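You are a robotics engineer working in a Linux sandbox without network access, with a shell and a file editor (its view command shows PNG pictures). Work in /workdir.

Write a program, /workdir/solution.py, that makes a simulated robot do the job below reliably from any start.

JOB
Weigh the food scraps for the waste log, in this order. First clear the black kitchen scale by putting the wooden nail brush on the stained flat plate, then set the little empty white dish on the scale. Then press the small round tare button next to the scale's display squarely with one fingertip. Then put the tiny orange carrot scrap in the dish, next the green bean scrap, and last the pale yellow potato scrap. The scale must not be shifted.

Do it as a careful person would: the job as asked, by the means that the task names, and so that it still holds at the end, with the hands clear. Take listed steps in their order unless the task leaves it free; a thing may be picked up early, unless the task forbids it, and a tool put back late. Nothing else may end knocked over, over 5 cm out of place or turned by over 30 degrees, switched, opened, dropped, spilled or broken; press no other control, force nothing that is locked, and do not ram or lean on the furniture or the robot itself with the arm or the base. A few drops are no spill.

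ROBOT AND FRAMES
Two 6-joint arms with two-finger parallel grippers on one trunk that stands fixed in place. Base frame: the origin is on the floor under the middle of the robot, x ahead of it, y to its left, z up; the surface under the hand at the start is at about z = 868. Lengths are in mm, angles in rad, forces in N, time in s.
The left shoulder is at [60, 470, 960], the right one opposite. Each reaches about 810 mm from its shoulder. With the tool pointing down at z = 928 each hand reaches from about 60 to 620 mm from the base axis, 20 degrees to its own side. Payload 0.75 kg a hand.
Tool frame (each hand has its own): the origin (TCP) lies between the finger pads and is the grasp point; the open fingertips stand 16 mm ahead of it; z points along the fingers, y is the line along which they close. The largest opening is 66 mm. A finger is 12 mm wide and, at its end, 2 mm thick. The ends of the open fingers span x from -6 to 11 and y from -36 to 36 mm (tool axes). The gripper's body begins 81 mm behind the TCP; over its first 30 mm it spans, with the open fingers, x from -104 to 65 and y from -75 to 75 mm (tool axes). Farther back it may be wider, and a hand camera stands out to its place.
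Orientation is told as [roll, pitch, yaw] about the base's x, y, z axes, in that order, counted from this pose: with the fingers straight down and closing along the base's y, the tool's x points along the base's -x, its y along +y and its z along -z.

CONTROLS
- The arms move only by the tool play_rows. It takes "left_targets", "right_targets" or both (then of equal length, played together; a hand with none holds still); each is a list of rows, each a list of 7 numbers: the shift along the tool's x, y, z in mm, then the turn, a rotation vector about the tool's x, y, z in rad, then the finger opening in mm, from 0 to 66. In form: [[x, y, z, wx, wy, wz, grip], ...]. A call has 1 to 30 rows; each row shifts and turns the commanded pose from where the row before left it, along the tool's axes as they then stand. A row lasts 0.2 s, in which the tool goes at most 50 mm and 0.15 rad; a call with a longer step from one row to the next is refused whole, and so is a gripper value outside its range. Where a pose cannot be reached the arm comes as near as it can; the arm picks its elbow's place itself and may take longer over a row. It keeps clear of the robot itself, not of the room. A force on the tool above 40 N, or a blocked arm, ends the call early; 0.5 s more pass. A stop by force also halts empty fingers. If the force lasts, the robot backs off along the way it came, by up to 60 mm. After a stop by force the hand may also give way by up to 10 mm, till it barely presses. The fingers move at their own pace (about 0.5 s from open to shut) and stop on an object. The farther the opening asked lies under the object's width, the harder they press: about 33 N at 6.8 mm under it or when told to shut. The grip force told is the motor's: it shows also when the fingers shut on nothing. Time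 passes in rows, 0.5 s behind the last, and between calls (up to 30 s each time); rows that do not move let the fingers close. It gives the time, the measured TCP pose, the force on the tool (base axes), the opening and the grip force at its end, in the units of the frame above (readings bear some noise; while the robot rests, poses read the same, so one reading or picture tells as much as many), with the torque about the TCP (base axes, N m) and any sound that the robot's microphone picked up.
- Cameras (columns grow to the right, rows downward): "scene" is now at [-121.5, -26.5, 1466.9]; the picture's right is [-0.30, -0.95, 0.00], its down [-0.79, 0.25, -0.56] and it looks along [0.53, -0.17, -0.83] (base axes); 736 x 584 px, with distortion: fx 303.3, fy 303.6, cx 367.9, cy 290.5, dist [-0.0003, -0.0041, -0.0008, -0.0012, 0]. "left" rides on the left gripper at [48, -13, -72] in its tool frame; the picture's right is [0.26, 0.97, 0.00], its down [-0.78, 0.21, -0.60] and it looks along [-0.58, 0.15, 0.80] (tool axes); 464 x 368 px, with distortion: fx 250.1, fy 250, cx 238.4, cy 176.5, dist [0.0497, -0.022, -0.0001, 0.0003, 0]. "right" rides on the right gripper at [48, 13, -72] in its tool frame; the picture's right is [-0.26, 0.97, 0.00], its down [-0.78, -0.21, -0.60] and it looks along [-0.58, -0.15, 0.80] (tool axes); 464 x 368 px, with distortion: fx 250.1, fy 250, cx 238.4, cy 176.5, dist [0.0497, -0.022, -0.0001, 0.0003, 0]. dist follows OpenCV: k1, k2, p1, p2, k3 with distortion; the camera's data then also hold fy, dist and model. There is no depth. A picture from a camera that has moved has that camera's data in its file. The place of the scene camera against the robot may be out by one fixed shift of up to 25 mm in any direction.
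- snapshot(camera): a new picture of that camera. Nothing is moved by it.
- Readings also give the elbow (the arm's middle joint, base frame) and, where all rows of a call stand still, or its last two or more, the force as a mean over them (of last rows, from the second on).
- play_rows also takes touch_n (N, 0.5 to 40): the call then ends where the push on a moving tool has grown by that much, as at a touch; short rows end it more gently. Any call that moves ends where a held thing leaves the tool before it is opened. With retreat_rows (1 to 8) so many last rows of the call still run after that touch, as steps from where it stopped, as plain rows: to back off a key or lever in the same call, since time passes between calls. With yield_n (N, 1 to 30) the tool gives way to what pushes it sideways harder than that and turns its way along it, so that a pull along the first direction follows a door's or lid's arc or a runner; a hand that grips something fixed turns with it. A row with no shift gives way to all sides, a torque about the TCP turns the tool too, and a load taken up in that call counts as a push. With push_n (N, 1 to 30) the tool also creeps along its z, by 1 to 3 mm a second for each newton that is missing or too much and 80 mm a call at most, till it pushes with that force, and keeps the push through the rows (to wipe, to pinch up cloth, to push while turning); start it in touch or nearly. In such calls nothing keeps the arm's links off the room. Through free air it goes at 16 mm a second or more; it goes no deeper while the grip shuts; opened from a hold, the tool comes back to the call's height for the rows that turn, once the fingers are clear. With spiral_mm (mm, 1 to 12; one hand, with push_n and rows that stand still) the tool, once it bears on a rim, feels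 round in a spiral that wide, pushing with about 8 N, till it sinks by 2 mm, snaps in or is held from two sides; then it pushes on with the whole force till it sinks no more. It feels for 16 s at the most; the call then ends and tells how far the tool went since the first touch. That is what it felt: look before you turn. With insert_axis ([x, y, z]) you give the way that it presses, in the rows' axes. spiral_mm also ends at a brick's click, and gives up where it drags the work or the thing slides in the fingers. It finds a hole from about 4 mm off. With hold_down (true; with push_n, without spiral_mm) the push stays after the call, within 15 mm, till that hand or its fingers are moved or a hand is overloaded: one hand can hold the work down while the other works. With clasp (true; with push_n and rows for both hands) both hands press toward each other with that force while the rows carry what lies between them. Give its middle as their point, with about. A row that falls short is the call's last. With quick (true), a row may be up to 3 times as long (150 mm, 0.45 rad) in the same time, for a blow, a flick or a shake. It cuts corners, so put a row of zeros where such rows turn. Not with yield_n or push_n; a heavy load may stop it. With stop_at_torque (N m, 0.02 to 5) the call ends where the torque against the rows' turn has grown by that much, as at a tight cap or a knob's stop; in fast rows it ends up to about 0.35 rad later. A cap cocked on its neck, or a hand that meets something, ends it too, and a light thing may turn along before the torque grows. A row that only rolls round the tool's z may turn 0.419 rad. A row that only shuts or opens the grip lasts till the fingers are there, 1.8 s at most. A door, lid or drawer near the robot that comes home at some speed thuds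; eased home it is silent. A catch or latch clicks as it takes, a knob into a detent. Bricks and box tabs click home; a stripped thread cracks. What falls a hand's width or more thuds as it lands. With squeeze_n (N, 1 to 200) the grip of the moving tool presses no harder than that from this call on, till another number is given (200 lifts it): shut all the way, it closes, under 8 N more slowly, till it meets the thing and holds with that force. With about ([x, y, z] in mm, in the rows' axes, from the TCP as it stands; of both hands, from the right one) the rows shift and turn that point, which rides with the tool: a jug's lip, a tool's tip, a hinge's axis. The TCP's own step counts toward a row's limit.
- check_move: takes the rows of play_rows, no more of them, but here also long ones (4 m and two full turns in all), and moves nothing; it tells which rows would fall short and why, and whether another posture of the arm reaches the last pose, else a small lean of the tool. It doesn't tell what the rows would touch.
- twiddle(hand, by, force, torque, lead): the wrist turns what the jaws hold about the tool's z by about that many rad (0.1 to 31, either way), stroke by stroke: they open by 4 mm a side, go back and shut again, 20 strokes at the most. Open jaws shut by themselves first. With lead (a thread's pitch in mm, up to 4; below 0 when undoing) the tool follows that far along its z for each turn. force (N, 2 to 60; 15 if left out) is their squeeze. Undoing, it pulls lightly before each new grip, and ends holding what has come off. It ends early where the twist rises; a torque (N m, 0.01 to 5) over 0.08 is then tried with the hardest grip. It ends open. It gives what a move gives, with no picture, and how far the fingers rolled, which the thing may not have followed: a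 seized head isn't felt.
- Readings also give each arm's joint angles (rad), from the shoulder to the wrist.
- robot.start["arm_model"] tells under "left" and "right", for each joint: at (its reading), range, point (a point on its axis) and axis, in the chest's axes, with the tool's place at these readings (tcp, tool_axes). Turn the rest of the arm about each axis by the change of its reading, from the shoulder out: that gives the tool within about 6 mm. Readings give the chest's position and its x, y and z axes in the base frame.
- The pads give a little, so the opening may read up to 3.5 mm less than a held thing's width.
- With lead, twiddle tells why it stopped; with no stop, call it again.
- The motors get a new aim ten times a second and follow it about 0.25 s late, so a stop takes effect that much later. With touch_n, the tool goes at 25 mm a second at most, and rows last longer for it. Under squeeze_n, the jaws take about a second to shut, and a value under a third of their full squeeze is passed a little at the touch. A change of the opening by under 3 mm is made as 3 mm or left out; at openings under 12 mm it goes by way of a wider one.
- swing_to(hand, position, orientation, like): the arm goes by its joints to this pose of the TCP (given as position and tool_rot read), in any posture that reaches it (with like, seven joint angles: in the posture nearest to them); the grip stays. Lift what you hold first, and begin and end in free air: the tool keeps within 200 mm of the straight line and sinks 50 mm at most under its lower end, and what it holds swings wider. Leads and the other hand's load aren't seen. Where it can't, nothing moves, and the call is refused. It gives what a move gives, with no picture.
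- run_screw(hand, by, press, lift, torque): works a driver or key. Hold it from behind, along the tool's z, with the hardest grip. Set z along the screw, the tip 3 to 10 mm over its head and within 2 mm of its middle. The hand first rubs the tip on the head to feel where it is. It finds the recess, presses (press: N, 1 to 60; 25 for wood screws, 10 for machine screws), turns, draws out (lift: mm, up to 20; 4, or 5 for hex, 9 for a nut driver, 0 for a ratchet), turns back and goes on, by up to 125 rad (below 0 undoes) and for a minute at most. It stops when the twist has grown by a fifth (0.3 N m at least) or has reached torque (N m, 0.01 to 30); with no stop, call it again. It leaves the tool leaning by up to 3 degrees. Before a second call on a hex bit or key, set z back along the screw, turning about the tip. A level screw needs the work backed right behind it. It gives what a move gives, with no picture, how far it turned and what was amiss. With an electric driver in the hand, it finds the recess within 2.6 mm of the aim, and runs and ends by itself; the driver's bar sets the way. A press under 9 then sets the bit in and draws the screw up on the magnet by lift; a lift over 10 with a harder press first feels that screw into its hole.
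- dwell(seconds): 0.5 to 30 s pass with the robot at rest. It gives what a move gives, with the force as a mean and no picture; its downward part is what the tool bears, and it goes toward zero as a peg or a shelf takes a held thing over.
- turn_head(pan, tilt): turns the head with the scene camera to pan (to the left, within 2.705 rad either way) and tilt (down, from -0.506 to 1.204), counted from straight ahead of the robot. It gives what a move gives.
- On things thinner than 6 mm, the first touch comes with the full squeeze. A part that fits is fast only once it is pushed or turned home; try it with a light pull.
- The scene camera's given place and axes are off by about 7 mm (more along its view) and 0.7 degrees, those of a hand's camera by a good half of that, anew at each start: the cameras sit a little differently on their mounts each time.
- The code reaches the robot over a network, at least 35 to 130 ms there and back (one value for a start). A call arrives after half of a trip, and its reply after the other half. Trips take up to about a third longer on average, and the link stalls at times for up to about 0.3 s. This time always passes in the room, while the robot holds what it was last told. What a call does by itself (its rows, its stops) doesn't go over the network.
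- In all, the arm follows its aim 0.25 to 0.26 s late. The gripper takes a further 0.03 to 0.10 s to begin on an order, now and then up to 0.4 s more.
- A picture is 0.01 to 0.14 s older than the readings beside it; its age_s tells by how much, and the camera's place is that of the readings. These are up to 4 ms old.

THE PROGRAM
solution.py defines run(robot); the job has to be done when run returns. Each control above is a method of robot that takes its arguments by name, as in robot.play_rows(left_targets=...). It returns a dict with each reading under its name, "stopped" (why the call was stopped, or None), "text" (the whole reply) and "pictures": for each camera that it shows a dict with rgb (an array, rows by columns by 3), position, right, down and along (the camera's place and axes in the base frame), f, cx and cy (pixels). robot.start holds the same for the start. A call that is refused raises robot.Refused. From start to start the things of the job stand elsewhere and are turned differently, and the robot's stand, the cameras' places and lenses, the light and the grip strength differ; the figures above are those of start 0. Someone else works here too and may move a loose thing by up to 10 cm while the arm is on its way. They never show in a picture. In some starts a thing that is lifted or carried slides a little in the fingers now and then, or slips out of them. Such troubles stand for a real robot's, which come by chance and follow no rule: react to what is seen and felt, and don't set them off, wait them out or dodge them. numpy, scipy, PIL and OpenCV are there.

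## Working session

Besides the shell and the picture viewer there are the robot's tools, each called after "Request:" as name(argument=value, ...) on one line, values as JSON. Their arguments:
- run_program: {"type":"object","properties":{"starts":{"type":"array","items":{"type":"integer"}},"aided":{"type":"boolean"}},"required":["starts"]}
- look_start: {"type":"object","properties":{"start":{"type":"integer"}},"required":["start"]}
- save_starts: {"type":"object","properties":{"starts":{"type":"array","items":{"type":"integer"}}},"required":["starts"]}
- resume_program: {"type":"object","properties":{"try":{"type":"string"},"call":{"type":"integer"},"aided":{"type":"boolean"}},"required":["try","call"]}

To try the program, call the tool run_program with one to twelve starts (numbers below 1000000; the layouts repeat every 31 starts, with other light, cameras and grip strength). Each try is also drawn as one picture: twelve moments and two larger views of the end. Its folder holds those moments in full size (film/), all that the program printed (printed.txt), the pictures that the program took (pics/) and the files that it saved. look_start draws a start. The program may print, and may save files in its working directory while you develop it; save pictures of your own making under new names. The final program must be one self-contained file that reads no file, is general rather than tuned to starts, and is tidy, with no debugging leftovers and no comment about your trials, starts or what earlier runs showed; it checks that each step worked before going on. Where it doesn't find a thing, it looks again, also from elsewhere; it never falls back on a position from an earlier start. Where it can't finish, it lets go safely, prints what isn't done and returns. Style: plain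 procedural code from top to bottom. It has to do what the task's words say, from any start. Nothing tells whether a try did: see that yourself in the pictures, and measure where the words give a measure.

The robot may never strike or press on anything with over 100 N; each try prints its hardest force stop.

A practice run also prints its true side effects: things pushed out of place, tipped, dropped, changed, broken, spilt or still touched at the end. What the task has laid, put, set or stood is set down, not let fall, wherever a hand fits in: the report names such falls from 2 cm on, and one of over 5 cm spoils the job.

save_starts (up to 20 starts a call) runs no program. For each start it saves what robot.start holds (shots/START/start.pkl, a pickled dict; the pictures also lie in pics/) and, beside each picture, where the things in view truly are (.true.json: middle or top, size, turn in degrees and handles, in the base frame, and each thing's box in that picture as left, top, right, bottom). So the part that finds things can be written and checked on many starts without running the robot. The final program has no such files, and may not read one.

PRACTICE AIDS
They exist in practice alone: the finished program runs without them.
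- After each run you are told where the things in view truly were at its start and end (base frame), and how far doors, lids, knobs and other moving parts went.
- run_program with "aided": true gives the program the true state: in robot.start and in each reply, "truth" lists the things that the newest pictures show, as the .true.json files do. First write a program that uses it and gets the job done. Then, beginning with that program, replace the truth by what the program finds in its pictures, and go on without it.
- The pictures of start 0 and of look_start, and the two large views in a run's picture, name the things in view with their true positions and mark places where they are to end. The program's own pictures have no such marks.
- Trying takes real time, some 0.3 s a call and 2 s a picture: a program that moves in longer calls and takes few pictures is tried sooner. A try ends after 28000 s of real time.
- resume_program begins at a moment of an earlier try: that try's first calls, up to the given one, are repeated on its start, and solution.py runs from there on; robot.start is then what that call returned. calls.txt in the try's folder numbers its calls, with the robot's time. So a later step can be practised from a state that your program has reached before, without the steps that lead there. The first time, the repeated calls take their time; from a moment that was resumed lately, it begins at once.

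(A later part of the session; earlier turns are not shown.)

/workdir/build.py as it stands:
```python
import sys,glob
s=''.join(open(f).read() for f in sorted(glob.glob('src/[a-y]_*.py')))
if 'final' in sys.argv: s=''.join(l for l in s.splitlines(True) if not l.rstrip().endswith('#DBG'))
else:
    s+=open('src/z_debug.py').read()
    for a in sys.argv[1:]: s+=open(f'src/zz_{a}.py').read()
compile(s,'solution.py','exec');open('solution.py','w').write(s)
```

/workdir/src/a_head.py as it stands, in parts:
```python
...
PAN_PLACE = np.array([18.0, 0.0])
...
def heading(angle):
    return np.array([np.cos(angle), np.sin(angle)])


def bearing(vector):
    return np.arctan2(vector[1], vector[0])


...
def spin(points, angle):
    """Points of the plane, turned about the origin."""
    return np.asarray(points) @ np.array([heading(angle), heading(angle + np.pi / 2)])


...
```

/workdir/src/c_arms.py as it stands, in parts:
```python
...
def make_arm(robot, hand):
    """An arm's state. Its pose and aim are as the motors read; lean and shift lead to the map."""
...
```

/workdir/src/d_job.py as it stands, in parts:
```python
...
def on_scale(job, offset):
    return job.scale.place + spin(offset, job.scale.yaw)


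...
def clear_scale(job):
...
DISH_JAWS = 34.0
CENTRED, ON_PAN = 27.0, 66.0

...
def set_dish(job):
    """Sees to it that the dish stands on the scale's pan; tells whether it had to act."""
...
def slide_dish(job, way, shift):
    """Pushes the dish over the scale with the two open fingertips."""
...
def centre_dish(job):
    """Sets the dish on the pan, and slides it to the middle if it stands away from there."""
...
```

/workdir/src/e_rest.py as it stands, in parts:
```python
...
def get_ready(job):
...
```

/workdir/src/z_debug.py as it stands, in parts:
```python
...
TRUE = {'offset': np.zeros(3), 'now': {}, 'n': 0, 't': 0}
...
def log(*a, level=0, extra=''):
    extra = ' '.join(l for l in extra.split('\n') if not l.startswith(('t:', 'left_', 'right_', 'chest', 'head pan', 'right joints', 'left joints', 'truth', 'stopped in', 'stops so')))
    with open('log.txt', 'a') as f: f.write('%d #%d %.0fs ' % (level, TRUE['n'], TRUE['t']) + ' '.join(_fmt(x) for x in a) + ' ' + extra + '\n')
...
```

Request:
run_program(starts=[32,40,55,56,57,58,59,60,61,62,63,64], aided=true)

```text
start 32: the program ran to its end; ended at 408 s after 311 calls; force stops 0; side effects: none; picture: runs/028_start32/film.png
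truly, at the start (base frame, mm): nail brush middle [371.0, -10.0, 903.0], turned -76.0 degrees; used plate middle [600.0, -25.0, 878.0], turned -90.0 degrees; tablet dish middle [412.0, 202.0, 883.0], turned -105.0 degrees; kitchen scale pan top [371.0, -10.0, 886.0], turned -76.0 degrees; kitchen scale tare button middle [284.0, -88.0, 887.0], slid to -0.0 (shut 0.0, open 2.0); carrot scrap middle [515.0, -175.0, 871.0], turned 65.0 degrees; bean scrap middle [327.0, -230.0, 871.0], turned 87.0 degrees; potato scrap middle [479.0, -245.0, 871.0], turned -125.0 degrees; kitchen scale middle [354.0, -14.0, 877.0], turned -76.0 degrees; dial middle [340.0, -305.0, 916.0], turned to 0.0 degrees (shut 0.0, open 355.0); kitchen timer middle [340.0, -305.0, 885.0], turned -90.0 degrees; top bench drawer unit drawer middle [518.0, 100.0, 744.0], slid to 0.0 (shut 0.0, open 475.0)
truly, at the end (base frame, mm): nail brush middle [592.0, -15.0, 891.0], turned -141.0 degrees; used plate middle [600.0, -25.0, 878.0], turned -90.0 degrees; tablet dish middle [356.0, 0.0, 901.0], turned -128.0 degrees; kitchen scale pan top [372.0, -10.0, 886.0], turned -76.0 degrees; kitchen scale tare button middle [284.0, -88.0, 887.0], slid to -0.0 (shut 0.0, open 2.0); carrot scrap middle [357.0, 17.0, 897.0], turned 58.0 degrees; bean scrap middle [377.0, 6.0, 897.0], turned 57.0 degrees; potato scrap middle [349.0, -9.0, 897.0], turned -124.0 degrees; kitchen scale middle [354.0, -14.0, 877.0], turned -76.0 degrees; dial middle [340.0, -305.0, 916.0], turned to 0.0 degrees (shut 0.0, open 355.0); kitchen timer middle [340.0, -305.0, 885.0], turned -90.0 degrees
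truly, parts that move: kitchen scale tare button slides from 0 (shut) to 2 (open) mm: -0 at the start, -0 to 2 on the way, -0 at the end; dial turns from 0 (shut) to 355 (open) degrees: 0 at the start, 0 to 0 on the way, 0 at the end; top bench drawer unit drawer slides from 0 (shut) to 475 (open) mm: 0 at the start, 0 to 0 on the way, 0 at the end; second bench drawer unit drawer slides from 0 (shut) to 475 (open) mm: 0 at the start, 0 to 0 on the way, 0 at the end; red stop button slides from 0 (shut) to 4 (open) mm: -0 at the start, -0 to -0 on the way, -0 at the end; green wash button slides from 0 (shut) to 4 (open) mm: -0 at the start, -0 to -0 on the way, -0 at the end; belt switch turns from 0 (shut) to 50 (open) degrees: 0 at the start, 0 to 0 on the way, 0 at the end; left bench cupboard door turns from 0 (shut) to 108 (open) degrees: 0 at the start, 0 to 0 on the way, 0 at the end
Done: the brush is on the plate, the scale is tared and the three scraps are in the dish.

start 40: the program ran to its end; ended at 475 s after 360 calls; force stops 0; side effects: none; picture: runs/028_start40/film.png
truly, at the start (base frame, mm): nail brush middle [368.0, 64.0, 903.0], turned -94.0 degrees; used plate middle [600.0, 80.0, 878.0], turned -90.0 degrees; tablet dish middle [421.0, 315.0, 883.0], turned 40.0 degrees; kitchen scale pan top [368.0, 64.0, 886.0], turned -94.0 degrees; kitchen scale tare button middle [261.0, 16.0, 887.0], slid to -0.0 (shut 0.0, open 2.0); carrot scrap middle [483.0, -119.0, 871.0], turned 106.0 degrees; bean scrap middle [456.0, -164.0, 871.0], turned 71.0 degrees; potato scrap middle [419.0, -181.0, 871.0], turned 155.0 degrees; kitchen scale middle [350.0, 65.0, 877.0], turned -94.0 degrees; dial middle [340.0, -200.0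, 916.0], turned to 0.0 degrees (shut 0.0, open 355.0); kitchen timer middle [340.0, -200.0, 885.0], turned -90.0 degrees; top bench drawer unit drawer middle [518.0, 200.0, 744.0], slid to 0.0 (shut 0.0, open 475.0)
truly, at the end (base frame, mm): nail brush middle [599.0, 85.0, 891.0], turned -35.0 degrees; used plate middle [600.0, 80.0, 878.0], turned -90.0 degrees; tablet dish middle [362.0, 65.0, 901.0], turned 15.0 degrees; kitchen scale pan top [368.0, 64.0, 886.0], turned -94.0 degrees; kitchen scale tare button middle [261.0, 15.0, 887.0], slid to -0.0 (shut 0.0, open 2.0); carrot scrap middle [378.0, 67.0, 897.0], turned 73.0 degrees; bean scrap middle [359.0, 56.0, 897.0], turned 62.0 degrees; potato scrap middle [352.0, 78.0, 897.0], turned 63.0 degrees; kitchen scale middle [350.0, 65.0, 877.0], turned -94.0 degrees; dial middle [340.0, -200.0, 916.0], turned to 0.0 degrees (shut 0.0, open 355.0); kitchen timer middle [340.0, -200.0, 885.0], turned -90.0 degrees
truly, parts that move: kitchen scale tare button slides from 0 (shut) to 2 (open) mm: -0 at the start, -0 to 2 on the way, -0 at the end; dial turns from 0 (shut) to 355 (open) degrees: 0 at the start, 0 to 0 on the way, 0 at the end; top bench drawer unit drawer slides from 0 (shut) to 475 (open) mm: 0 at the start, 0 to 0 on the way, 0 at the end; second bench drawer unit drawer slides from 0 (shut) to 475 (open) mm: 0 at the start, 0 to 0 on the way, 0 at the end; red stop button slides from 0 (shut) to 4 (open) mm: -0 at the start, -0 to -0 on the way, -0 at the end; green wash button slides from 0 (shut) to 4 (open) mm: -0 at the start, -0 to -0 on the way, -0 at the end; belt switch turns from 0 (shut) to 50 (open) degrees: 0 at the start, 0 to 0 on the way, 0 at the end; left bench cupboard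 door turns from 0 (shut) to 108 (open) degrees: 0 at the start, 0 to 0 on the way, 0 at the end
Done: the brush is on the plate, the scale is tared and the three scraps are in the dish.

start 55: the program ran to its end; ended at 452 s after 300 calls; force stops 0; side effects: none; picture: runs/028_start55/film.png
truly, at the start (base frame, mm): nail brush middle [361.0, 98.0, 903.0], turned -84.0 degrees; used plate middle [589.0, 88.0, 878.0], turned -83.0 degrees; tablet dish middle [370.0, 319.0, 883.0], turned 156.0 degrees; kitchen scale pan top [361.0, 98.0, 886.0], turned -84.0 degrees; kitchen scale tare button middle [263.0, 33.0, 887.0], slid to -0.0 (shut 0.0, open 2.0); carrot scrap middle [409.0, -36.0, 871.0], turned -99.0 degrees; bean scrap middle [409.0, -205.0, 871.0], turned 59.0 degrees; potato scrap middle [362.0, -218.0, 871.0], turned -142.0 degrees; kitchen scale middle [343.0, 96.0, 877.0], turned -84.0 degrees; dial middle [290.0, -204.0, 916.0], turned to 0.0 degrees (shut 0.0, open 355.0); kitchen timer middle [290.0, -204.0, 885.0], turned -90.0 degrees; top bench drawer unit drawer middle [468.0, 200.0, 744.0], slid to 0.0 (shut 0.0, open 475.0)
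truly, at the end (base frame, mm): nail brush middle [597.0, 87.0, 891.0], turned -35.0 degrees; used plate middle [589.0, 88.0, 878.0], turned -83.0 degrees; tablet dish middle [361.0, 102.0, 901.0], turned 136.0 degrees; kitchen scale pan top [361.0, 98.0, 886.0], turned -84.0 degrees; kitchen scale tare button middle [263.0, 33.0, 887.0], slid to -0.0 (shut 0.0, open 2.0); carrot scrap middle [374.0, 107.0, 897.0], turned -126.0 degrees; bean scrap middle [362.0, 93.0, 897.0], turned 62.0 degrees; potato scrap middle [353.0, 113.0, 897.0], turned 58.0 degrees; kitchen scale middle [343.0, 96.0, 877.0], turned -84.0 degrees; dial middle [290.0, -204.0, 916.0], turned to 0.0 degrees (shut 0.0, open 355.0); kitchen timer middle [290.0, -204.0, 885.0], turned -90.0 degrees
truly, parts that move: kitchen scale tare button slides from 0 (shut) to 2 (open) mm: -0 at the start, -0 to 2 on the way, -0 at the end; dial turns from 0 (shut) to 355 (open) degrees: 0 at the start, 0 to 0 on the way, 0 at the end; top bench drawer unit drawer slides from 0 (shut) to 475 (open) mm: 0 at the start, 0 to 0 on the way, 0 at the end; second bench drawer unit drawer slides from 0 (shut) to 475 (open) mm: 0 at the start, 0 to 0 on the way, 0 at the end; green wash button slides from 0 (shut) to 4 (open) mm: -0 at the start, -0 to -0 on the way, -0 at the end; red stop button slides from 0 (shut) to 4 (open) mm: -0 at the start, -0 to -0 on the way, -0 at the end; belt switch turns from 0 (shut) to 50 (open) degrees: 0 at the start, 0 to 0 on the way, 0 at the end; main switch turns from 0 (shut) to 90 (open) degrees: 0 at the start, 0 to 0 on the way, 0 at the end
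Done: the brush is on the plate, the scale is tared and the three scraps are in the dish.

start 56: the program ran to its end; ended at 439 s after 307 calls; force stops 0; side effects: none; picture: runs/028_start56/film.png
truly, at the start (base frame, mm): nail brush middle [395.0, -25.0, 903.0], turned -90.0 degrees; used plate middle [649.0, 67.0, 878.0], turned 67.0 degrees; tablet dish middle [400.0, 282.0, 883.0], turned 113.0 degrees; kitchen scale pan top [395.0, -25.0, 886.0], turned -90.0 degrees; kitchen scale tare button middle [291.0, -80.0, 887.0], slid to -0.0 (shut 0.0, open 2.0); carrot scrap middle [455.0, -277.0, 871.0], turned -160.0 degrees; bean scrap middle [427.0, -239.0, 871.0], turned -39.0 degrees; potato scrap middle [484.0, -200.0, 871.0], turned 79.0 degrees; kitchen scale middle [377.0, -25.0, 877.0], turned -90.0 degrees; dial middle [340.0, -294.0, 916.0], turned to 0.0 degrees (shut 0.0, open 355.0); kitchen timer middle [340.0, -294.0, 885.0], turned -90.0 degrees; top bench drawer unit drawer middle [518.0, 250.0, 744.0], slid to 0.0 (shut 0.0, open 475.0)
truly, at the end (base frame, mm): nail brush middle [632.0, 64.0, 891.0], turned -36.0 degrees; used plate middle [649.0, 67.0, 878.0], turned 67.0 degrees; tablet dish middle [385.0, -23.0, 901.0], turned 86.0 degrees; kitchen scale pan top [395.0, -25.0, 886.0], turned -90.0 degrees; kitchen scale tare button middle [291.0, -80.0, 887.0], slid to -0.0 (shut 0.0, open 2.0); carrot scrap middle [380.0, -7.0, 897.0], turned 51.0 degrees; bean scrap middle [399.0, -24.0, 897.0], turned 51.0 degrees; potato scrap middle [375.0, -35.0, 897.0], turned 52.0 degrees; kitchen scale middle [377.0, -25.0, 877.0], turned -90.0 degrees; dial middle [340.0, -294.0, 916.0], turned to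 0.0 degrees (shut 0.0, open 355.0); kitchen timer middle [340.0, -294.0, 885.0], turned -90.0 degrees
truly, parts that move: kitchen scale tare button slides from 0 (shut) to 2 (open) mm: -0 at the start, -0 to 2 on the way, -0 at the end; dial turns from 0 (shut) to 355 (open) degrees: 0 at the start, 0 to 0 on the way, 0 at the end; top bench drawer unit drawer slides from 0 (shut) to 475 (open) mm: 0 at the start, 0 to 0 on the way, 0 at the end; second bench drawer unit drawer slides from 0 (shut) to 475 (open) mm: 0 at the start, 0 to 0 on the way, 0 at the end; red stop button slides from 0 (shut) to 4 (open) mm: -0 at the start, -0 to -0 on the way, -0 at the end; green wash button slides from 0 (shut) to 4 (open) mm: -0 at the start, -0 to -0 on the way, -0 at the end; belt switch turns from 0 (shut) to 50 (open) degrees: 0 at the start, 0 to 0 on the way, 0 at the end; left bench cupboard door turns from 0 (shut) to 108 (open) degrees: 0 at the start, 0 to 0 on the way, 0 at the end
Done: the brush is on the plate, the scale is tared and the three scraps are in the dish.

start 57: the program ran to its end; ended at 368 s after 283 calls; force stops 0; side effects: none; picture: runs/028_start57/film.png
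truly, at the start (base frame, mm): nail brush middle [398.0, 209.0, 903.0], turned -90.0 degrees; used plate middle [632.0, 244.0, 878.0], turned -94.0 degrees; tablet dish middle [398.0, 389.0, 883.0], turned -13.0 degrees; kitchen scale pan top [398.0, 209.0, 886.0], turned -90.0 degrees; kitchen scale tare button middle [294.0, 154.0, 887.0], slid to -0.0 (shut 0.0, open 2.0); carrot scrap middle [378.0, 101.0, 871.0], turned 131.0 degrees; bean scrap middle [447.0, -83.0, 871.0], turned 39.0 degrees; potato scrap middle [454.0, -26.0, 871.0], turned 154.0 degrees; kitchen scale middle [380.0, 209.0, 877.0], turned -90.0 degrees; dial middle [340.0, -71.0, 916.0], turned to 0.0 degrees (shut 0.0, open 355.0); kitchen timer middle [340.0, -71.0, 885.0], turned -90.0 degrees; top bench drawer unit drawer middle [518.0, 350.0, 744.0], slid to 0.0 (shut 0.0, open 475.0)
truly, at the end (base frame, mm): nail brush middle [633.0, 239.0, 891.0], turned -22.0 degrees; used plate middle [632.0, 244.0, 878.0], turned -94.0 degrees; tablet dish middle [403.0, 221.0, 901.0], turned -35.0 degrees; kitchen scale pan top [398.0, 209.0, 886.0], turned -90.0 degrees; kitchen scale tare button middle [294.0, 154.0, 887.0], slid to -0.0 (shut 0.0, open 2.0); carrot scrap middle [417.0, 227.0, 897.0], turned 155.0 degrees; bean scrap middle [398.0, 207.0, 897.0], turned 81.0 degrees; potato scrap middle [384.0, 237.0, 897.0], turned 154.0 degrees; kitchen scale middle [380.0, 209.0, 877.0], turned -90.0 degrees
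truly, parts that move: kitchen scale tare button slides from 0 (shut) to 2 (open) mm: -0 at the start, -0 to 2 on the way, -0 at the end; dial turns from 0 (shut) to 355 (open) degrees: 0 at the start, 0 to 0 on the way, 0 at the end; top bench drawer unit drawer slides from 0 (shut) to 475 (open) mm: 0 at the start, 0 to 0 on the way, 0 at the end; second bench drawer unit drawer slides from 0 (shut) to 475 (open) mm: 0 at the start, 0 to 0 on the way, 0 at the end; red stop button slides from 0 (shut) to 4 (open) mm: -0 at the start, -0 to -0 on the way, -0 at the end; green wash button slides from 0 (shut) to 4 (open) mm: -0 at the start, -0 to -0 on the way, -0 at the end; belt switch turns from 0 (shut) to 50 (open) degrees: 0 at the start, 0 to 0 on the way, 0 at the end; main switch turns from 0 (shut) to 90 (open) degrees: 0 at the start, 0 to 0 on the way, 0 at the end
Done: the brush is on the plate, the scale is tared and the three scraps are in the dish.

start 58: the program ran to its end; ended at 382 s after 263 calls; force stops 0; side effects: none; picture: runs/028_start58/film.png
truly, at the start (base frame, mm): nail brush middle [300.0, 41.0, 903.0], turned -94.0 degrees; used plate middle [597.0, 110.0, 878.0], turned -60.0 degrees; tablet dish middle [311.0, 342.0, 883.0], turned -79.0 degrees; kitchen scale pan top [300.0, 41.0, 886.0], turned -94.0 degrees; kitchen scale tare button middle [193.0, -7.0, 887.0], slid to -0.0 (shut 0.0, open 2.0); carrot scrap middle [420.0, -186.0, 871.0], turned -108.0 degrees; bean scrap middle [421.0, -116.0, 871.0], turned 38.0 degrees; potato scrap middle [394.0, -76.0, 871.0], turned -152.0 degrees; kitchen scale middle [282.0, 42.0, 877.0], turned -94.0 degrees; dial middle [290.0, -216.0, 916.0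], turned to 0.0 degrees (shut 0.0, open 355.0); kitchen timer middle [290.0, -216.0, 885.0], turned -90.0 degrees; top bench drawer unit drawer middle [468.0, 300.0, 744.0], slid to 0.0 (shut 0.0, open 475.0)
truly, at the end (base frame, mm): nail brush middle [589.0, 112.0, 891.0], turned -34.0 degrees; used plate middle [597.0, 110.0, 878.0], turned -60.0 degrees; tablet dish middle [297.0, 42.0, 901.0], turned -111.0 degrees; kitchen scale pan top [300.0, 41.0, 886.0], turned -94.0 degrees; kitchen scale tare button middle [193.0, -7.0, 887.0], slid to -0.0 (shut 0.0, open 2.0); carrot scrap middle [319.0, 45.0, 897.0], turned -117.0 degrees; bean scrap middle [293.0, 27.0, 897.0], turned 64.0 degrees; potato scrap middle [296.0, 62.0, 897.0], turned 161.0 degrees; kitchen scale middle [282.0, 42.0, 877.0], turned -94.0 degrees; dial middle [290.0, -216.0, 916.0], turned to 0.0 degrees (shut 0.0, open 355.0); kitchen timer middle [290.0, -216.0, 885.0], turned -90.0 degrees
truly, parts that move: kitchen scale tare button slides from 0 (shut) to 2 (open) mm: -0 at the start, -0 to 2 on the way, -0 at the end; dial turns from 0 (shut) to 355 (open) degrees: 0 at the start, 0 to 0 on the way, 0 at the end; top bench drawer unit drawer slides from 0 (shut) to 475 (open) mm: 0 at the start, 0 to 0 on the way, 0 at the end; second bench drawer unit drawer slides from 0 (shut) to 475 (open) mm: 0 at the start, 0 to 0 on the way, 0 at the end; red stop button slides from 0 (shut) to 4 (open) mm: -0 at the start, -0 to -0 on the way, -0 at the end; green wash button slides from 0 (shut) to 4 (open) mm: -0 at the start, -0 to -0 on the way, -0 at the end; belt switch turns from 0 (shut) to 50 (open) degrees: 0 at the start, 0 to 0 on the way, 0 at the end; left bench cupboard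 door turns from 0 (shut) to 108 (open) degrees: 0 at the start, 0 to 0 on the way, 0 at the end
Done: the brush is on the plate, the scale is tared and the three scraps are in the dish.

start 59: the program ran to its end; ended at 376 s after 266 calls; force stops 0; side effects: none; picture: runs/028_start59/film.png
truly, at the start (base frame, mm): nail brush middle [348.0, 79.0, 903.0], turned -90.0 degrees; used plate middle [615.0, 94.0, 878.0], turned 179.0 degrees; tablet dish middle [369.0, 253.0, 883.0], turned 82.0 degrees; kitchen scale pan top [348.0, 79.0, 886.0], turned -90.0 degrees; kitchen scale tare button middle [244.0, 24.0, 887.0], slid to -0.0 (shut 0.0, open 2.0); carrot scrap middle [294.0, -127.0, 871.0], turned 83.0 degrees; bean scrap middle [382.0, -83.0, 871.0], turned -11.0 degrees; potato scrap middle [378.0, -250.0, 871.0], turned 7.0 degrees; kitchen scale middle [330.0, 79.0, 877.0], turned -90.0 degrees; dial middle [290.0, -201.0, 916.0], turned to 0.0 degrees (shut 0.0, open 355.0); kitchen timer middle [290.0, -201.0, 885.0], turned -90.0 degrees; top bench drawer unit drawer middle [468.0, 200.0, 744.0], slid to 0.0 (shut 0.0, open 475.0)
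truly, at the end (base frame, mm): nail brush middle [616.0, 95.0, 891.0], turned -34.0 degrees; used plate middle [615.0, 94.0, 878.0], turned 179.0 degrees; tablet dish middle [356.0, 76.0, 901.0], turned 64.0 degrees; kitchen scale pan top [348.0, 79.0, 886.0], turned -90.0 degrees; kitchen scale tare button middle [244.0, 24.0, 887.0], slid to -0.0 (shut 0.0, open 2.0); carrot scrap middle [371.0, 90.0, 897.0], turned 68.0 degrees; bean scrap middle [348.0, 68.0, 897.0], turned 65.0 degrees; potato scrap middle [345.0, 96.0, 897.0], turned 82.0 degrees; kitchen scale middle [330.0, 79.0, 877.0], turned -90.0 degrees; dial middle [290.0, -201.0, 916.0], turned to 0.0 degrees (shut 0.0, open 355.0); kitchen timer middle [290.0, -201.0, 885.0], turned -90.0 degrees
truly, parts that move: kitchen scale tare button slides from 0 (shut) to 2 (open) mm: -0 at the start, -0 to 2 on the way, -0 at the end; dial turns from 0 (shut) to 355 (open) degrees: 0 at the start, 0 to 0 on the way, 0 at the end; top bench drawer unit drawer slides from 0 (shut) to 475 (open) mm: 0 at the start, 0 to 0 on the way, 0 at the end; second bench drawer unit drawer slides from 0 (shut) to 475 (open) mm: 0 at the start, 0 to 0 on the way, 0 at the end; red stop button slides from 0 (shut) to 4 (open) mm: -0 at the start, -0 to -0 on the way, -0 at the end; green wash button slides from 0 (shut) to 4 (open) mm: -0 at the start, -0 to -0 on the way, -0 at the end; belt switch turns from 0 (shut) to 50 (open) degrees: 0 at the start, 0 to 0 on the way, 0 at the end; main switch turns from 0 (shut) to 90 (open) degrees: 0 at the start, 0 to 0 on the way, 0 at the end
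Done: the brush is on the plate, the scale is tared and the three scraps are in the dish.

start 60: the program ran to its end; ended at 376 s after 284 calls; force stops 0; side effects: none; picture: runs/028_start60/film.png
truly, at the start (base frame, mm): nail brush middle [415.0, -50.0, 903.0], turned -90.0 degrees; used plate middle [658.0, -48.0, 878.0], turned 84.0 degrees; tablet dish middle [491.0, 174.0, 883.0], turned -19.0 degrees; kitchen scale pan top [415.0, -50.0, 886.0], turned -90.0 degrees; kitchen scale tare button middle [311.0, -105.0, 887.0], slid to -0.0 (shut 0.0, open 2.0); carrot scrap middle [403.0, -261.0, 871.0], turned 5.0 degrees; bean scrap middle [368.0, -164.0, 871.0], turned 22.0 degrees; potato scrap middle [539.0, -296.0, 871.0], turned -152.0 degrees; kitchen scale middle [397.0, -50.0, 877.0], turned -90.0 degrees; dial middle [357.0, -330.0, 916.0], turned to 0.0 degrees (shut 0.0, open 355.0); kitchen timer middle [357.0, -330.0, 885.0], turned -90.0 degrees
truly, at the end (base frame, mm): nail brush middle [650.0, -51.0, 891.0], turned -143.0 degrees; used plate middle [658.0, -48.0, 878.0], turned 84.0 degrees; tablet dish middle [386.0, -38.0, 901.0], turned -41.0 degrees; kitchen scale pan top [415.0, -50.0, 886.0], turned -90.0 degrees; kitchen scale tare button middle [311.0, -105.0, 887.0], slid to -0.0 (shut 0.0, open 2.0); carrot scrap middle [382.0, -23.0, 897.0], turned -39.0 degrees; bean scrap middle [401.0, -41.0, 897.0], turned -45.0 degrees; potato scrap middle [376.0, -49.0, 897.0], turned -129.0 degrees; kitchen scale middle [397.0, -50.0, 877.0], turned -90.0 degrees; dial middle [357.0, -330.0, 916.0], turned to 0.0 degrees (shut 0.0, open 355.0); kitchen timer middle [357.0, -330.0, 885.0], turned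 -90.0 degrees
truly, parts that move: kitchen scale tare button slides from 0 (shut) to 2 (open) mm: -0 at the start, -0 to 2 on the way, -0 at the end; dial turns from 0 (shut) to 355 (open) degrees: 0 at the start, 0 to 0 on the way, 0 at the end; top bench drawer unit drawer slides from 0 (shut) to 475 (open) mm: 0 at the start, 0 to 0 on the way, 0 at the end; second bench drawer unit drawer slides from 0 (shut) to 475 (open) mm: 0 at the start, 0 to 0 on the way, 0 at the end; red stop button slides from 0 (shut) to 4 (open) mm: -0 at the start, -0 to -0 on the way, -0 at the end; third bench drawer unit drawer slides from 0 (shut) to 475 (open) mm: 0 at the start, 0 to 0 on the way, 0 at the end; left bench cupboard door turns from 0 (shut) to 108 (open) degrees: 0 at the start, 0 to 0 on the way, 0 at the end
Done: the brush is on the plate, the scale is tared and the three scraps are in the dish.

start 61: the program ran to its end; ended at 391 s after 300 calls; force stops 0; side effects: none; picture: runs/028_start61/film.png
truly, at the start (base frame, mm): nail brush middle [320.0, -8.0, 903.0], turned -76.0 degrees; used plate middle [550.0, 23.0, 878.0], turned 3.0 degrees; tablet dish middle [325.0, 232.0, 883.0], turned 42.0 degrees; kitchen scale pan top [320.0, -8.0, 886.0], turned -76.0 degrees; kitchen scale tare button middle [232.0, -86.0, 887.0], slid to -0.0 (shut 0.0, open 2.0); carrot scrap middle [298.0, -179.0, 871.0], turned -161.0 degrees; bean scrap middle [464.0, -237.0, 871.0], turned 2.0 degrees; potato scrap middle [318.0, -142.0, 871.0], turned 85.0 degrees; kitchen scale middle [303.0, -12.0, 877.0], turned -76.0 degrees; dial middle [261.0, -280.0, 916.0], turned to 0.0 degrees (shut 0.0, open 355.0); kitchen timer middle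 [261.0, -280.0, 885.0], turned -90.0 degrees; top bench drawer unit drawer middle [468.0, 200.0, 744.0], slid to 0.0 (shut 0.0, open 475.0)
truly, at the end (base frame, mm): nail brush middle [549.0, 33.0, 891.0], turned -43.0 degrees; used plate middle [550.0, 23.0, 878.0], turned 3.0 degrees; tablet dish middle [321.0, -1.0, 901.0], turned 25.0 degrees; kitchen scale pan top [321.0, -8.0, 886.0], turned -76.0 degrees; kitchen scale tare button middle [233.0, -86.0, 887.0], slid to -0.0 (shut 0.0, open 2.0); carrot scrap middle [317.0, 18.0, 897.0], turned -120.0 degrees; bean scrap middle [340.0, 3.0, 897.0], turned 55.0 degrees; potato scrap middle [310.0, -12.0, 897.0], turned 61.0 degrees; kitchen scale middle [303.0, -12.0, 877.0], turned -76.0 degrees; dial middle [261.0, -280.0, 916.0], turned to 0.0 degrees (shut 0.0, open 355.0); kitchen timer middle [261.0, -280.0, 885.0], turned -90.0 degrees
truly, parts that move: kitchen scale tare button slides from 0 (shut) to 2 (open) mm: -0 at the start, -0 to 2 on the way, -0 at the end; dial turns from 0 (shut) to 355 (open) degrees: 0 at the start, 0 to 0 on the way, 0 at the end; top bench drawer unit drawer slides from 0 (shut) to 475 (open) mm: 0 at the start, 0 to 0 on the way, 0 at the end; second bench drawer unit drawer slides from 0 (shut) to 475 (open) mm: 0 at the start, 0 to 0 on the way, 0 at the end; red stop button slides from 0 (shut) to 4 (open) mm: -0 at the start, -0 to -0 on the way, -0 at the end; green wash button slides from 0 (shut) to 4 (open) mm: -0 at the start, -0 to -0 on the way, -0 at the end; left bench cupboard door turns from 0 (shut) to 108 (open) degrees: 0 at the start, 0 to 0 on the way, 0 at the end
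Done: the brush is on the plate, the scale is tared and the three scraps are in the dish.

start 62: the program ran to its end; ended at 356 s after 273 calls; force stops 0; side effects: none; picture: runs/028_start62/film.png
truly, at the start (base frame, mm): nail brush middle [342.0, -137.0, 903.0], turned -86.0 degrees; used plate middle [640.0, -128.0, 878.0], turned 53.0 degrees; tablet dish middle [407.0, 52.0, 883.0], turned -166.0 degrees; kitchen scale pan top [342.0, -137.0, 886.0], turned -86.0 degrees; kitchen scale tare button middle [242.0, -199.0, 887.0], slid to -0.0 (shut 0.0, open 2.0); carrot scrap middle [324.0, -388.0, 871.0], turned 53.0 degrees; bean scrap middle [388.0, -303.0, 871.0], turned 76.0 degrees; potato scrap middle [405.0, -484.0, 871.0], turned 180.0 degrees; kitchen scale middle [324.0, -138.0, 877.0], turned -86.0 degrees; dial middle [290.0, -454.0, 916.0], turned to 0.0 degrees (shut 0.0, open 355.0); kitchen timer middle [290.0, -454.0, 885.0], turned -90.0 degrees
truly, at the end (base frame, mm): nail brush middle [639.0, -131.0, 891.0], turned -149.0 degrees; used plate middle [640.0, -128.0, 878.0], turned 53.0 degrees; tablet dish middle [342.0, -124.0, 901.0], turned -178.0 degrees; kitchen scale pan top [342.0, -137.0, 886.0], turned -86.0 degrees; kitchen scale tare button middle [243.0, -199.0, 887.0], slid to -0.0 (shut 0.0, open 2.0); kitchen scale middle [324.0, -138.0, 877.0], turned -86.0 degrees; dial middle [290.0, -454.0, 916.0], turned to 0.0 degrees (shut 0.0, open 355.0); kitchen timer middle [290.0, -454.0, 885.0], turned -90.0 degrees
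truly, parts that move: kitchen scale tare button slides from 0 (shut) to 2 (open) mm: -0 at the start, -0 to 2 on the way, -0 at the end; dial turns from 0 (shut) to 355 (open) degrees: 0 at the start, 0 to 0 on the way, 0 at the end; top bench drawer unit drawer slides from 0 (shut) to 475 (open) mm: 0 at the start, 0 to 0 on the way, 0 at the end; second bench drawer unit drawer slides from 0 (shut) to 475 (open) mm: 0 at the start, 0 to 0 on the way, 0 at the end; red stop button slides from 0 (shut) to 4 (open) mm: -0 at the start, -0 to -0 on the way, -0 at the end; green wash button slides from 0 (shut) to 4 (open) mm: -0 at the start, -0 to -0 on the way, -0 at the end; left bench cupboard door turns from 0 (shut) to 108 (open) degrees: 0 at the start, 0 to 0 on the way, 0 at the end; right bench cupboard door turns from 0 (shut) to 108 (open) degrees: 0 at the start, 0 to 0 on the way, 0 at the end
Done: the brush is on the plate, the scale is tared and the three scraps are in the dish.

start 63: the program ran to its end; ended at 511 s after 395 calls; force stops 0; side effects: none; picture: runs/028_start63/film.png
truly, at the start (base frame, mm): nail brush middle [371.0, -10.0, 903.0], turned -76.0 degrees; used plate middle [600.0, -25.0, 878.0], turned -90.0 degrees; tablet dish middle [412.0, 202.0, 883.0], turned -105.0 degrees; kitchen scale pan top [371.0, -10.0, 886.0], turned -76.0 degrees; kitchen scale tare button middle [284.0, -88.0, 887.0], slid to -0.0 (shut 0.0, open 2.0); carrot scrap middle [515.0, -175.0, 871.0], turned 65.0 degrees; bean scrap middle [327.0, -230.0, 871.0], turned 87.0 degrees; potato scrap middle [479.0, -245.0, 871.0], turned -125.0 degrees; kitchen scale middle [354.0, -14.0, 877.0], turned -76.0 degrees; dial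 middle [340.0, -305.0, 916.0], turned to 0.0 degrees (shut 0.0, open 355.0); kitchen timer middle [340.0, -305.0, 885.0], turned -90.0 degrees; top bench drawer unit drawer middle [518.0, 100.0, 744.0], slid to 0.0 (shut 0.0, open 475.0)
truly, at the end (base frame, mm): nail brush middle [597.0, -13.0, 891.0], turned -141.0 degrees; used plate middle [600.0, -25.0, 878.0], turned -90.0 degrees; tablet dish middle [362.0, -6.0, 901.0], turned -132.0 degrees; kitchen scale pan top [372.0, -10.0, 886.0], turned -76.0 degrees; kitchen scale tare button middle [284.0, -88.0, 887.0], slid to -0.0 (shut 0.0, open 2.0); carrot scrap middle [370.0, 12.0, 897.0], turned 57.0 degrees; bean scrap middle [382.0, -5.0, 897.0], turned 51.0 degrees; potato scrap middle [357.0, 15.0, 897.0], turned 66.0 degrees; kitchen scale middle [354.0, -14.0, 877.0], turned -76.0 degrees; dial middle [340.0, -305.0, 916.0], turned to 0.0 degrees (shut 0.0, open 355.0); kitchen timer middle [340.0, -305.0, 885.0], turned -90.0 degrees
truly, parts that move: kitchen scale tare button slides from 0 (shut) to 2 (open) mm: -0 at the start, -0 to 2 on the way, -0 at the end; dial turns from 0 (shut) to 355 (open) degrees: 0 at the start, 0 to 0 on the way, 0 at the end; top bench drawer unit drawer slides from 0 (shut) to 475 (open) mm: 0 at the start, 0 to 0 on the way, 0 at the end; second bench drawer unit drawer slides from 0 (shut) to 475 (open) mm: 0 at the start, 0 to 0 on the way, 0 at the end; red stop button slides from 0 (shut) to 4 (open) mm: -0 at the start, -0 to -0 on the way, -0 at the end; green wash button slides from 0 (shut) to 4 (open) mm: -0 at the start, -0 to -0 on the way, -0 at the end; belt switch turns from 0 (shut) to 50 (open) degrees: 0 at the start, 0 to 0 on the way,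 0 at the end; left bench cupboard door turns from 0 (shut) to 108 (open) degrees: 0 at the start, 0 to 0 on the way, 0 at the end
Done: the brush is on the plate, the scale is tared and the three scraps are in the dish.

start 64: the program ran to its end; ended at 435 s after 315 calls; force stops 0; side effects: none; picture: runs/028_start64/film.png
truly, at the start (base frame, mm): nail brush middle [379.0, -49.0, 903.0], turned -101.0 degrees; used plate middle [645.0, -64.0, 878.0], turned -177.0 degrees; tablet dish middle [408.0, 195.0, 883.0], turned -35.0 degrees; kitchen scale pan top [379.0, -49.0, 886.0], turned -101.0 degrees; kitchen scale tare button middle [266.0, -82.0, 887.0], slid to -0.0 (shut 0.0, open 2.0); carrot scrap middle [393.0, -317.0, 871.0], turned -114.0 degrees; bean scrap middle [291.0, -293.0, 871.0], turned 118.0 degrees; potato scrap middle [448.0, -238.0, 871.0], turned -76.0 degrees; kitchen scale middle [361.0, -45.0, 877.0], turned -101.0 degrees; dial middle [290.0, -371.0, 916.0], turned to 0.0 degrees (shut 0.0, open 355.0); kitchen timer middle [290.0, -371.0, 885.0], turned -90.0 degrees; top bench drawer unit drawer middle [468.0, 150.0, 744.0], slid to 0.0 (shut 0.0, open 475.0)
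truly, at the end (base frame, mm): nail brush middle [635.0, -72.0, 891.0], turned -144.0 degrees; used plate middle [645.0, -64.0, 878.0], turned -177.0 degrees; tablet dish middle [391.0, -43.0, 901.0], turned -48.0 degrees; kitchen scale pan top [379.0, -49.0, 886.0], turned -101.0 degrees; kitchen scale tare button middle [266.0, -82.0, 887.0], slid to -0.0 (shut 0.0, open 2.0); carrot scrap middle [387.0, -23.0, 897.0], turned -116.0 degrees; kitchen scale middle [361.0, -45.0, 877.0], turned -101.0 degrees; dial middle [290.0, -371.0, 916.0], turned to 0.0 degrees (shut 0.0, open 355.0); kitchen timer middle [290.0, -371.0, 885.0], turned -90.0 degrees
truly, parts that move: kitchen scale tare button slides from 0 (shut) to 2 (open) mm: -0 at the start, -0 to 2 on the way, -0 at the end; dial turns from 0 (shut) to 355 (open) degrees: 0 at the start, 0 to 0 on the way, 0 at the end; top bench drawer unit drawer slides from 0 (shut) to 475 (open) mm: 0 at the start, 0 to 0 on the way, 0 at the end; second bench drawer unit drawer slides from 0 (shut) to 475 (open) mm: 0 at the start, 0 to 0 on the way, 0 at the end; red stop button slides from 0 (shut) to 4 (open) mm: -0 at the start, -0 to -0 on the way, -0 at the end; green wash button slides from 0 (shut) to 4 (open) mm: -0 at the start, -0 to -0 on the way, -0 at the end; left bench cupboard door turns from 0 (shut) to 108 (open) degrees: 0 at the start, 0 to 0 on the way, 0 at the end
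Done: the brush is on the plate, the scale is tared and the three scraps are in the dish.
```

```bash
cd /workdir && for s in 62 64; do grep "in dish" runs/028_start$s/log.txt | tail -1 | cut -c1-330; done; python3 brief.py 028 | sed -E 's/ \| zf [-0-9.]+//g; s/ \| off \[[^]]*\] \[[^]]*\]/./g; s/ \| #[0-9]+ heard: click//' | grep . | cut -c1-700; ls runs/028_start62/film | tail -3
```

```text
0 #271 351s in dish [('carrot', array([-7.1, 13.5]), 24, 0.64), ('bean', array([13.3, -2.3]), 80, 0.43), ('potato', array([-14.3, -10.7]), 43, 0.41)] true [array([-4., 14.]), array([17., -2.]), array([-11., -11.])] 
0 #313 429s in dish [('carrot', array([-7.9, 21.5]), 25, 0.65), ('bean', array([14. ,  6.5]), 78, 0.46), ('potato', array([-13.6, -10.4]), 44, 0.42)] true [array([-4., 20.]), array([19.,  6.]), array([ -9., -12.])] 
028_start32 BP right [104.3 40. ] | bg 35.00 | DP left | carried t4 | set t1 | text 28.00 | SP r sl0./10. room 39.49. | pinch 10.00 | SP r sl0./10. room 13.15. | pinch 8.90 | SP r sl0./0. room 45.10.. | pinch 9.50
028_start40 BP left [-94.3 35. ] | bg 35.20 | DP left | carried t3 | set t0 | #102 text None | text 28.00 | SP r sl0./28. room 16.74 | #116 scrap seen 0 None | SP r sl35./28. room 39.10.. | pinch 9.50 | SP r sl0./20. room 25.71... | pinch 8.70 | SP r sl20./28. room 5.56.. | pinch 9.10
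028_start55 BP left [-85.6 30. ] | bg 35.20 | DP left | carried t2 | set t7 | text 28.00 | SP r sl10./28. room 26.64. | pinch 9.70 | #149 SLIP z911.9 | SP r sl0./28. room 34.31. | pinch 8.80 | SP r sl10./28. room 7.46. | pinch 16.30 | #238 SLIP z953.7 | SP r sl10./28. room 43.60. | pinch 9.90
028_start56 BP left [-90.9 40. ] | bg 35.20 | #24 SLIP z943.4 | BP left [-90.7 40. ] | bg 35.10 | DP left | carried t1 | set t3 | text 28.50 | SP r sl0./10. room 11.64. | pinch 10.30 | #147 SLIP z946. | SP r sl0./10. room 87.92. | pinch 9.80 | SP r sl0./10. room 19.78. | pinch 9.40 | SP r sl0./0. room 48.06. | pinch 9.80
028_start57 BP left [-90.7 20. ] | bg 35.10 | DP left | carried t2 | set t3 | text 28.00 | SP l sl0./0. room 4.51. | pinch 10.60 | SP l sl35./0. room 3.28.. | pinch 15.70 | SP l sl28./0. room 12.76. | pinch 10.30
028_start58 BP left [-94.6 25. ] | bg 35.10 | DP left | carried t1 | set t6 | text 28.50 | SP r sl0./10. room 39.00. | pinch 10.00 | SP r sl0./0. room 14.94. | pinch 9.00 | SP r sl0./20. room 15.25. | pinch 16.10
028_start59 BP left [-90.4 35. ] | #18 brush seen None | BP left [-100.8 35. ] | bg 35.10 | DP left | carried t1 | set t1 | text 28.00 | SP r sl-10./28. room 12.09. | pinch 9.80 | SP r sl0./20. room 33.86. | pinch 9.80 | SP r sl0./28. room 20.00. | pinch 9.80
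028_start60 BP right [88.4 44. ] | bg 35.10 | DP left | carried t2 | set t3 | text 28.00 | SP r sl0./10. room 9.92. | pinch 16.20 | SP r sl0./10. room 6.00. | pinch 16.50 | SP r sl0./0. room 78.08. | pinch 9.60
028_start61 BP left [-75.3 30. ] | bg 35.20 | DP left | carried t4 | set t0 | text 28.50 | SP r sl0./10. room 9.64.. | pinch 9.40 | SP r sl0./10. room 90.69. | pinch 9.20 | SP r sl0./0. room 17.31. | pinch 10.30
028_start62 BP right [95.3 35. ] | bg 35.30 | DP left | carried t6 | set t0 | text 28.00 | SP r sl0./0. room 7.33. | pinch 10.40 | SP r sl0./0. room 45.71. | pinch 9.20 | SP r sl0./0. room 22.23.. | pinch 9.80
028_start63 BP right [105. 40.] | #18 brush seen None | BP right [113. 40.] | bg 35.00 | DP left | carried t3 | set t2 | text 28.00 | SP r sl0./10. room 39.36.. | pinch 10.40 | SP r sl0./10. room 15.32... | pinch 7.10 | SP r sl0./10. room 44.67.. | pinch 9.70 | #336 SLIP z946.4 | SP r sl0./10. room 39.00. | pinch 10.00
028_start64 BP right [77.5 40. ] | bg 35.00 | DP left | carried t2 | set t3 | text 28.50 | SP r sl0./10. room 20.00. | pinch 9.40 | SP r sl0./10. room 17.22. | pinch 1.50 | SP r sl0./10. room 8.52. | pinch 9.20 | SP r sl0./0. room 40.93. | pinch 10.00
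09_323s.png
10_345s.png
11_356s.png
```

View /workdir/runs/028_start62/film.png

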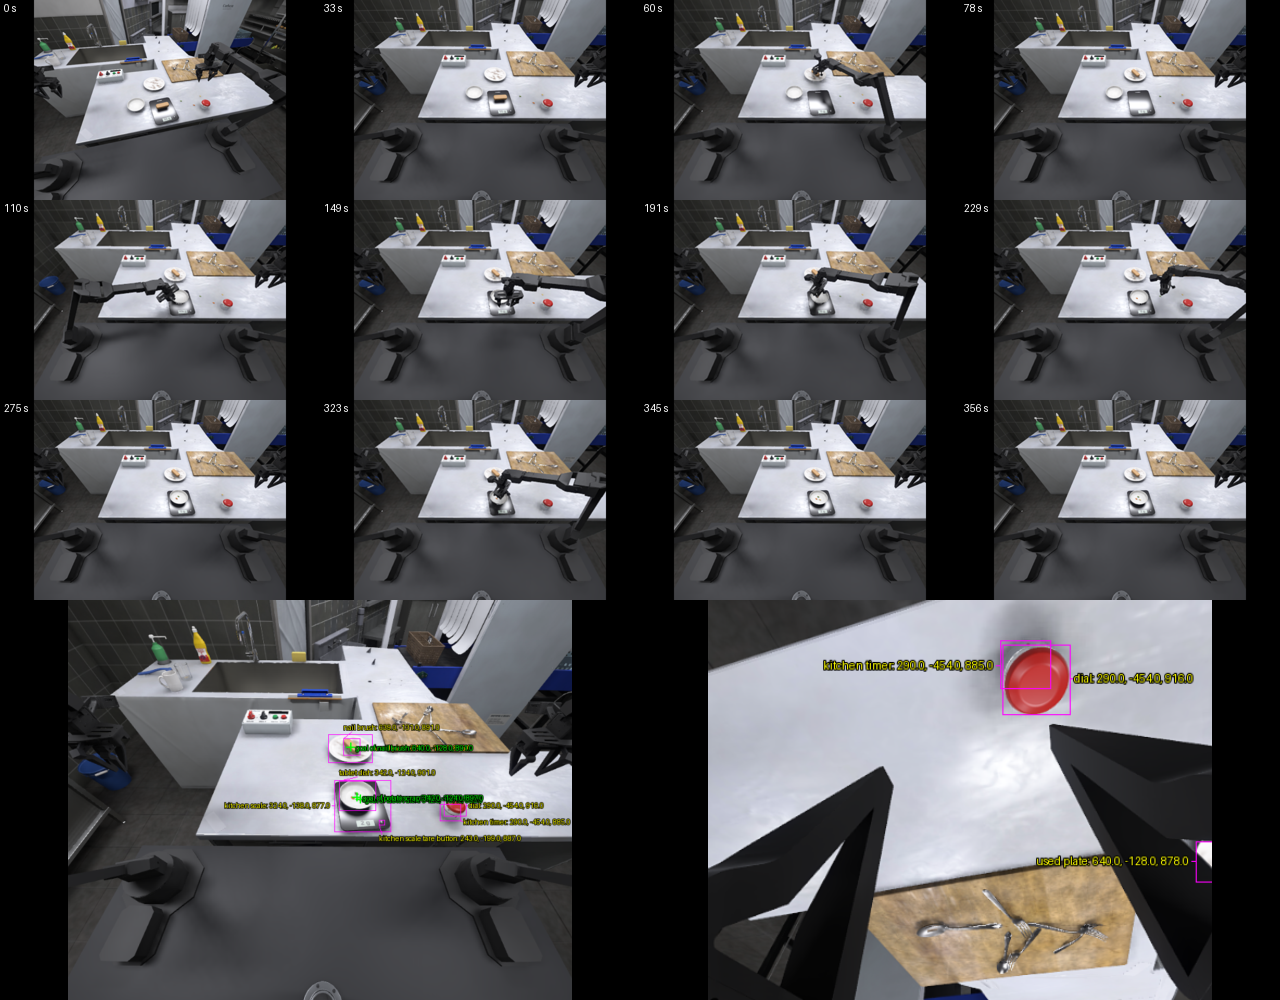

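```bash
cd /workdir && sed -i 's/CENTRED, ON_PAN = 27.0, 66.0/CENTRED, ON_PAN = 20.0, 66.0/' src/d_job.py && cat > src/zz_slide.py <<'EOF'
def _test(robot):
    job = SimpleNamespace(robot=robot, arms=[make_arm(robot, hand) for hand in ("left", "right")],
                          scene_shift=np.zeros(3), scale=None, plate=None, dish=None, timer=None)
    get_ready(job); clear_scale(job); centre_dish(job)
    rng = np.random.default_rng(int(job.scale.place[0] * 100))
    T = lambda n: np.array(TRUE['now'][n]['centre'][:2])
    for k in range(10):
        pan = on_scale(job, PAN_PLACE)
        goal = pan + (28 * heading(rng.uniform(0, 6.3)) if k % 2 == 0 else 0)
        d = goal - job.dish.place
        a, s = T('tablet dish'), T('kitchen scale')
        slide_dish(job, bearing(d), np.linalg.norm(d))
        set_dish(job)
        log('SLIDE way %.0f want %.0f got' % (np.degrees(bearing(d)), np.linalg.norm(d)), spin(T('tablet dish') - a, -bearing(d)), 'scale', T('kitchen scale') - s)
_run = _test
EOF
python3 build.py slide
```

```text
(no output)
```

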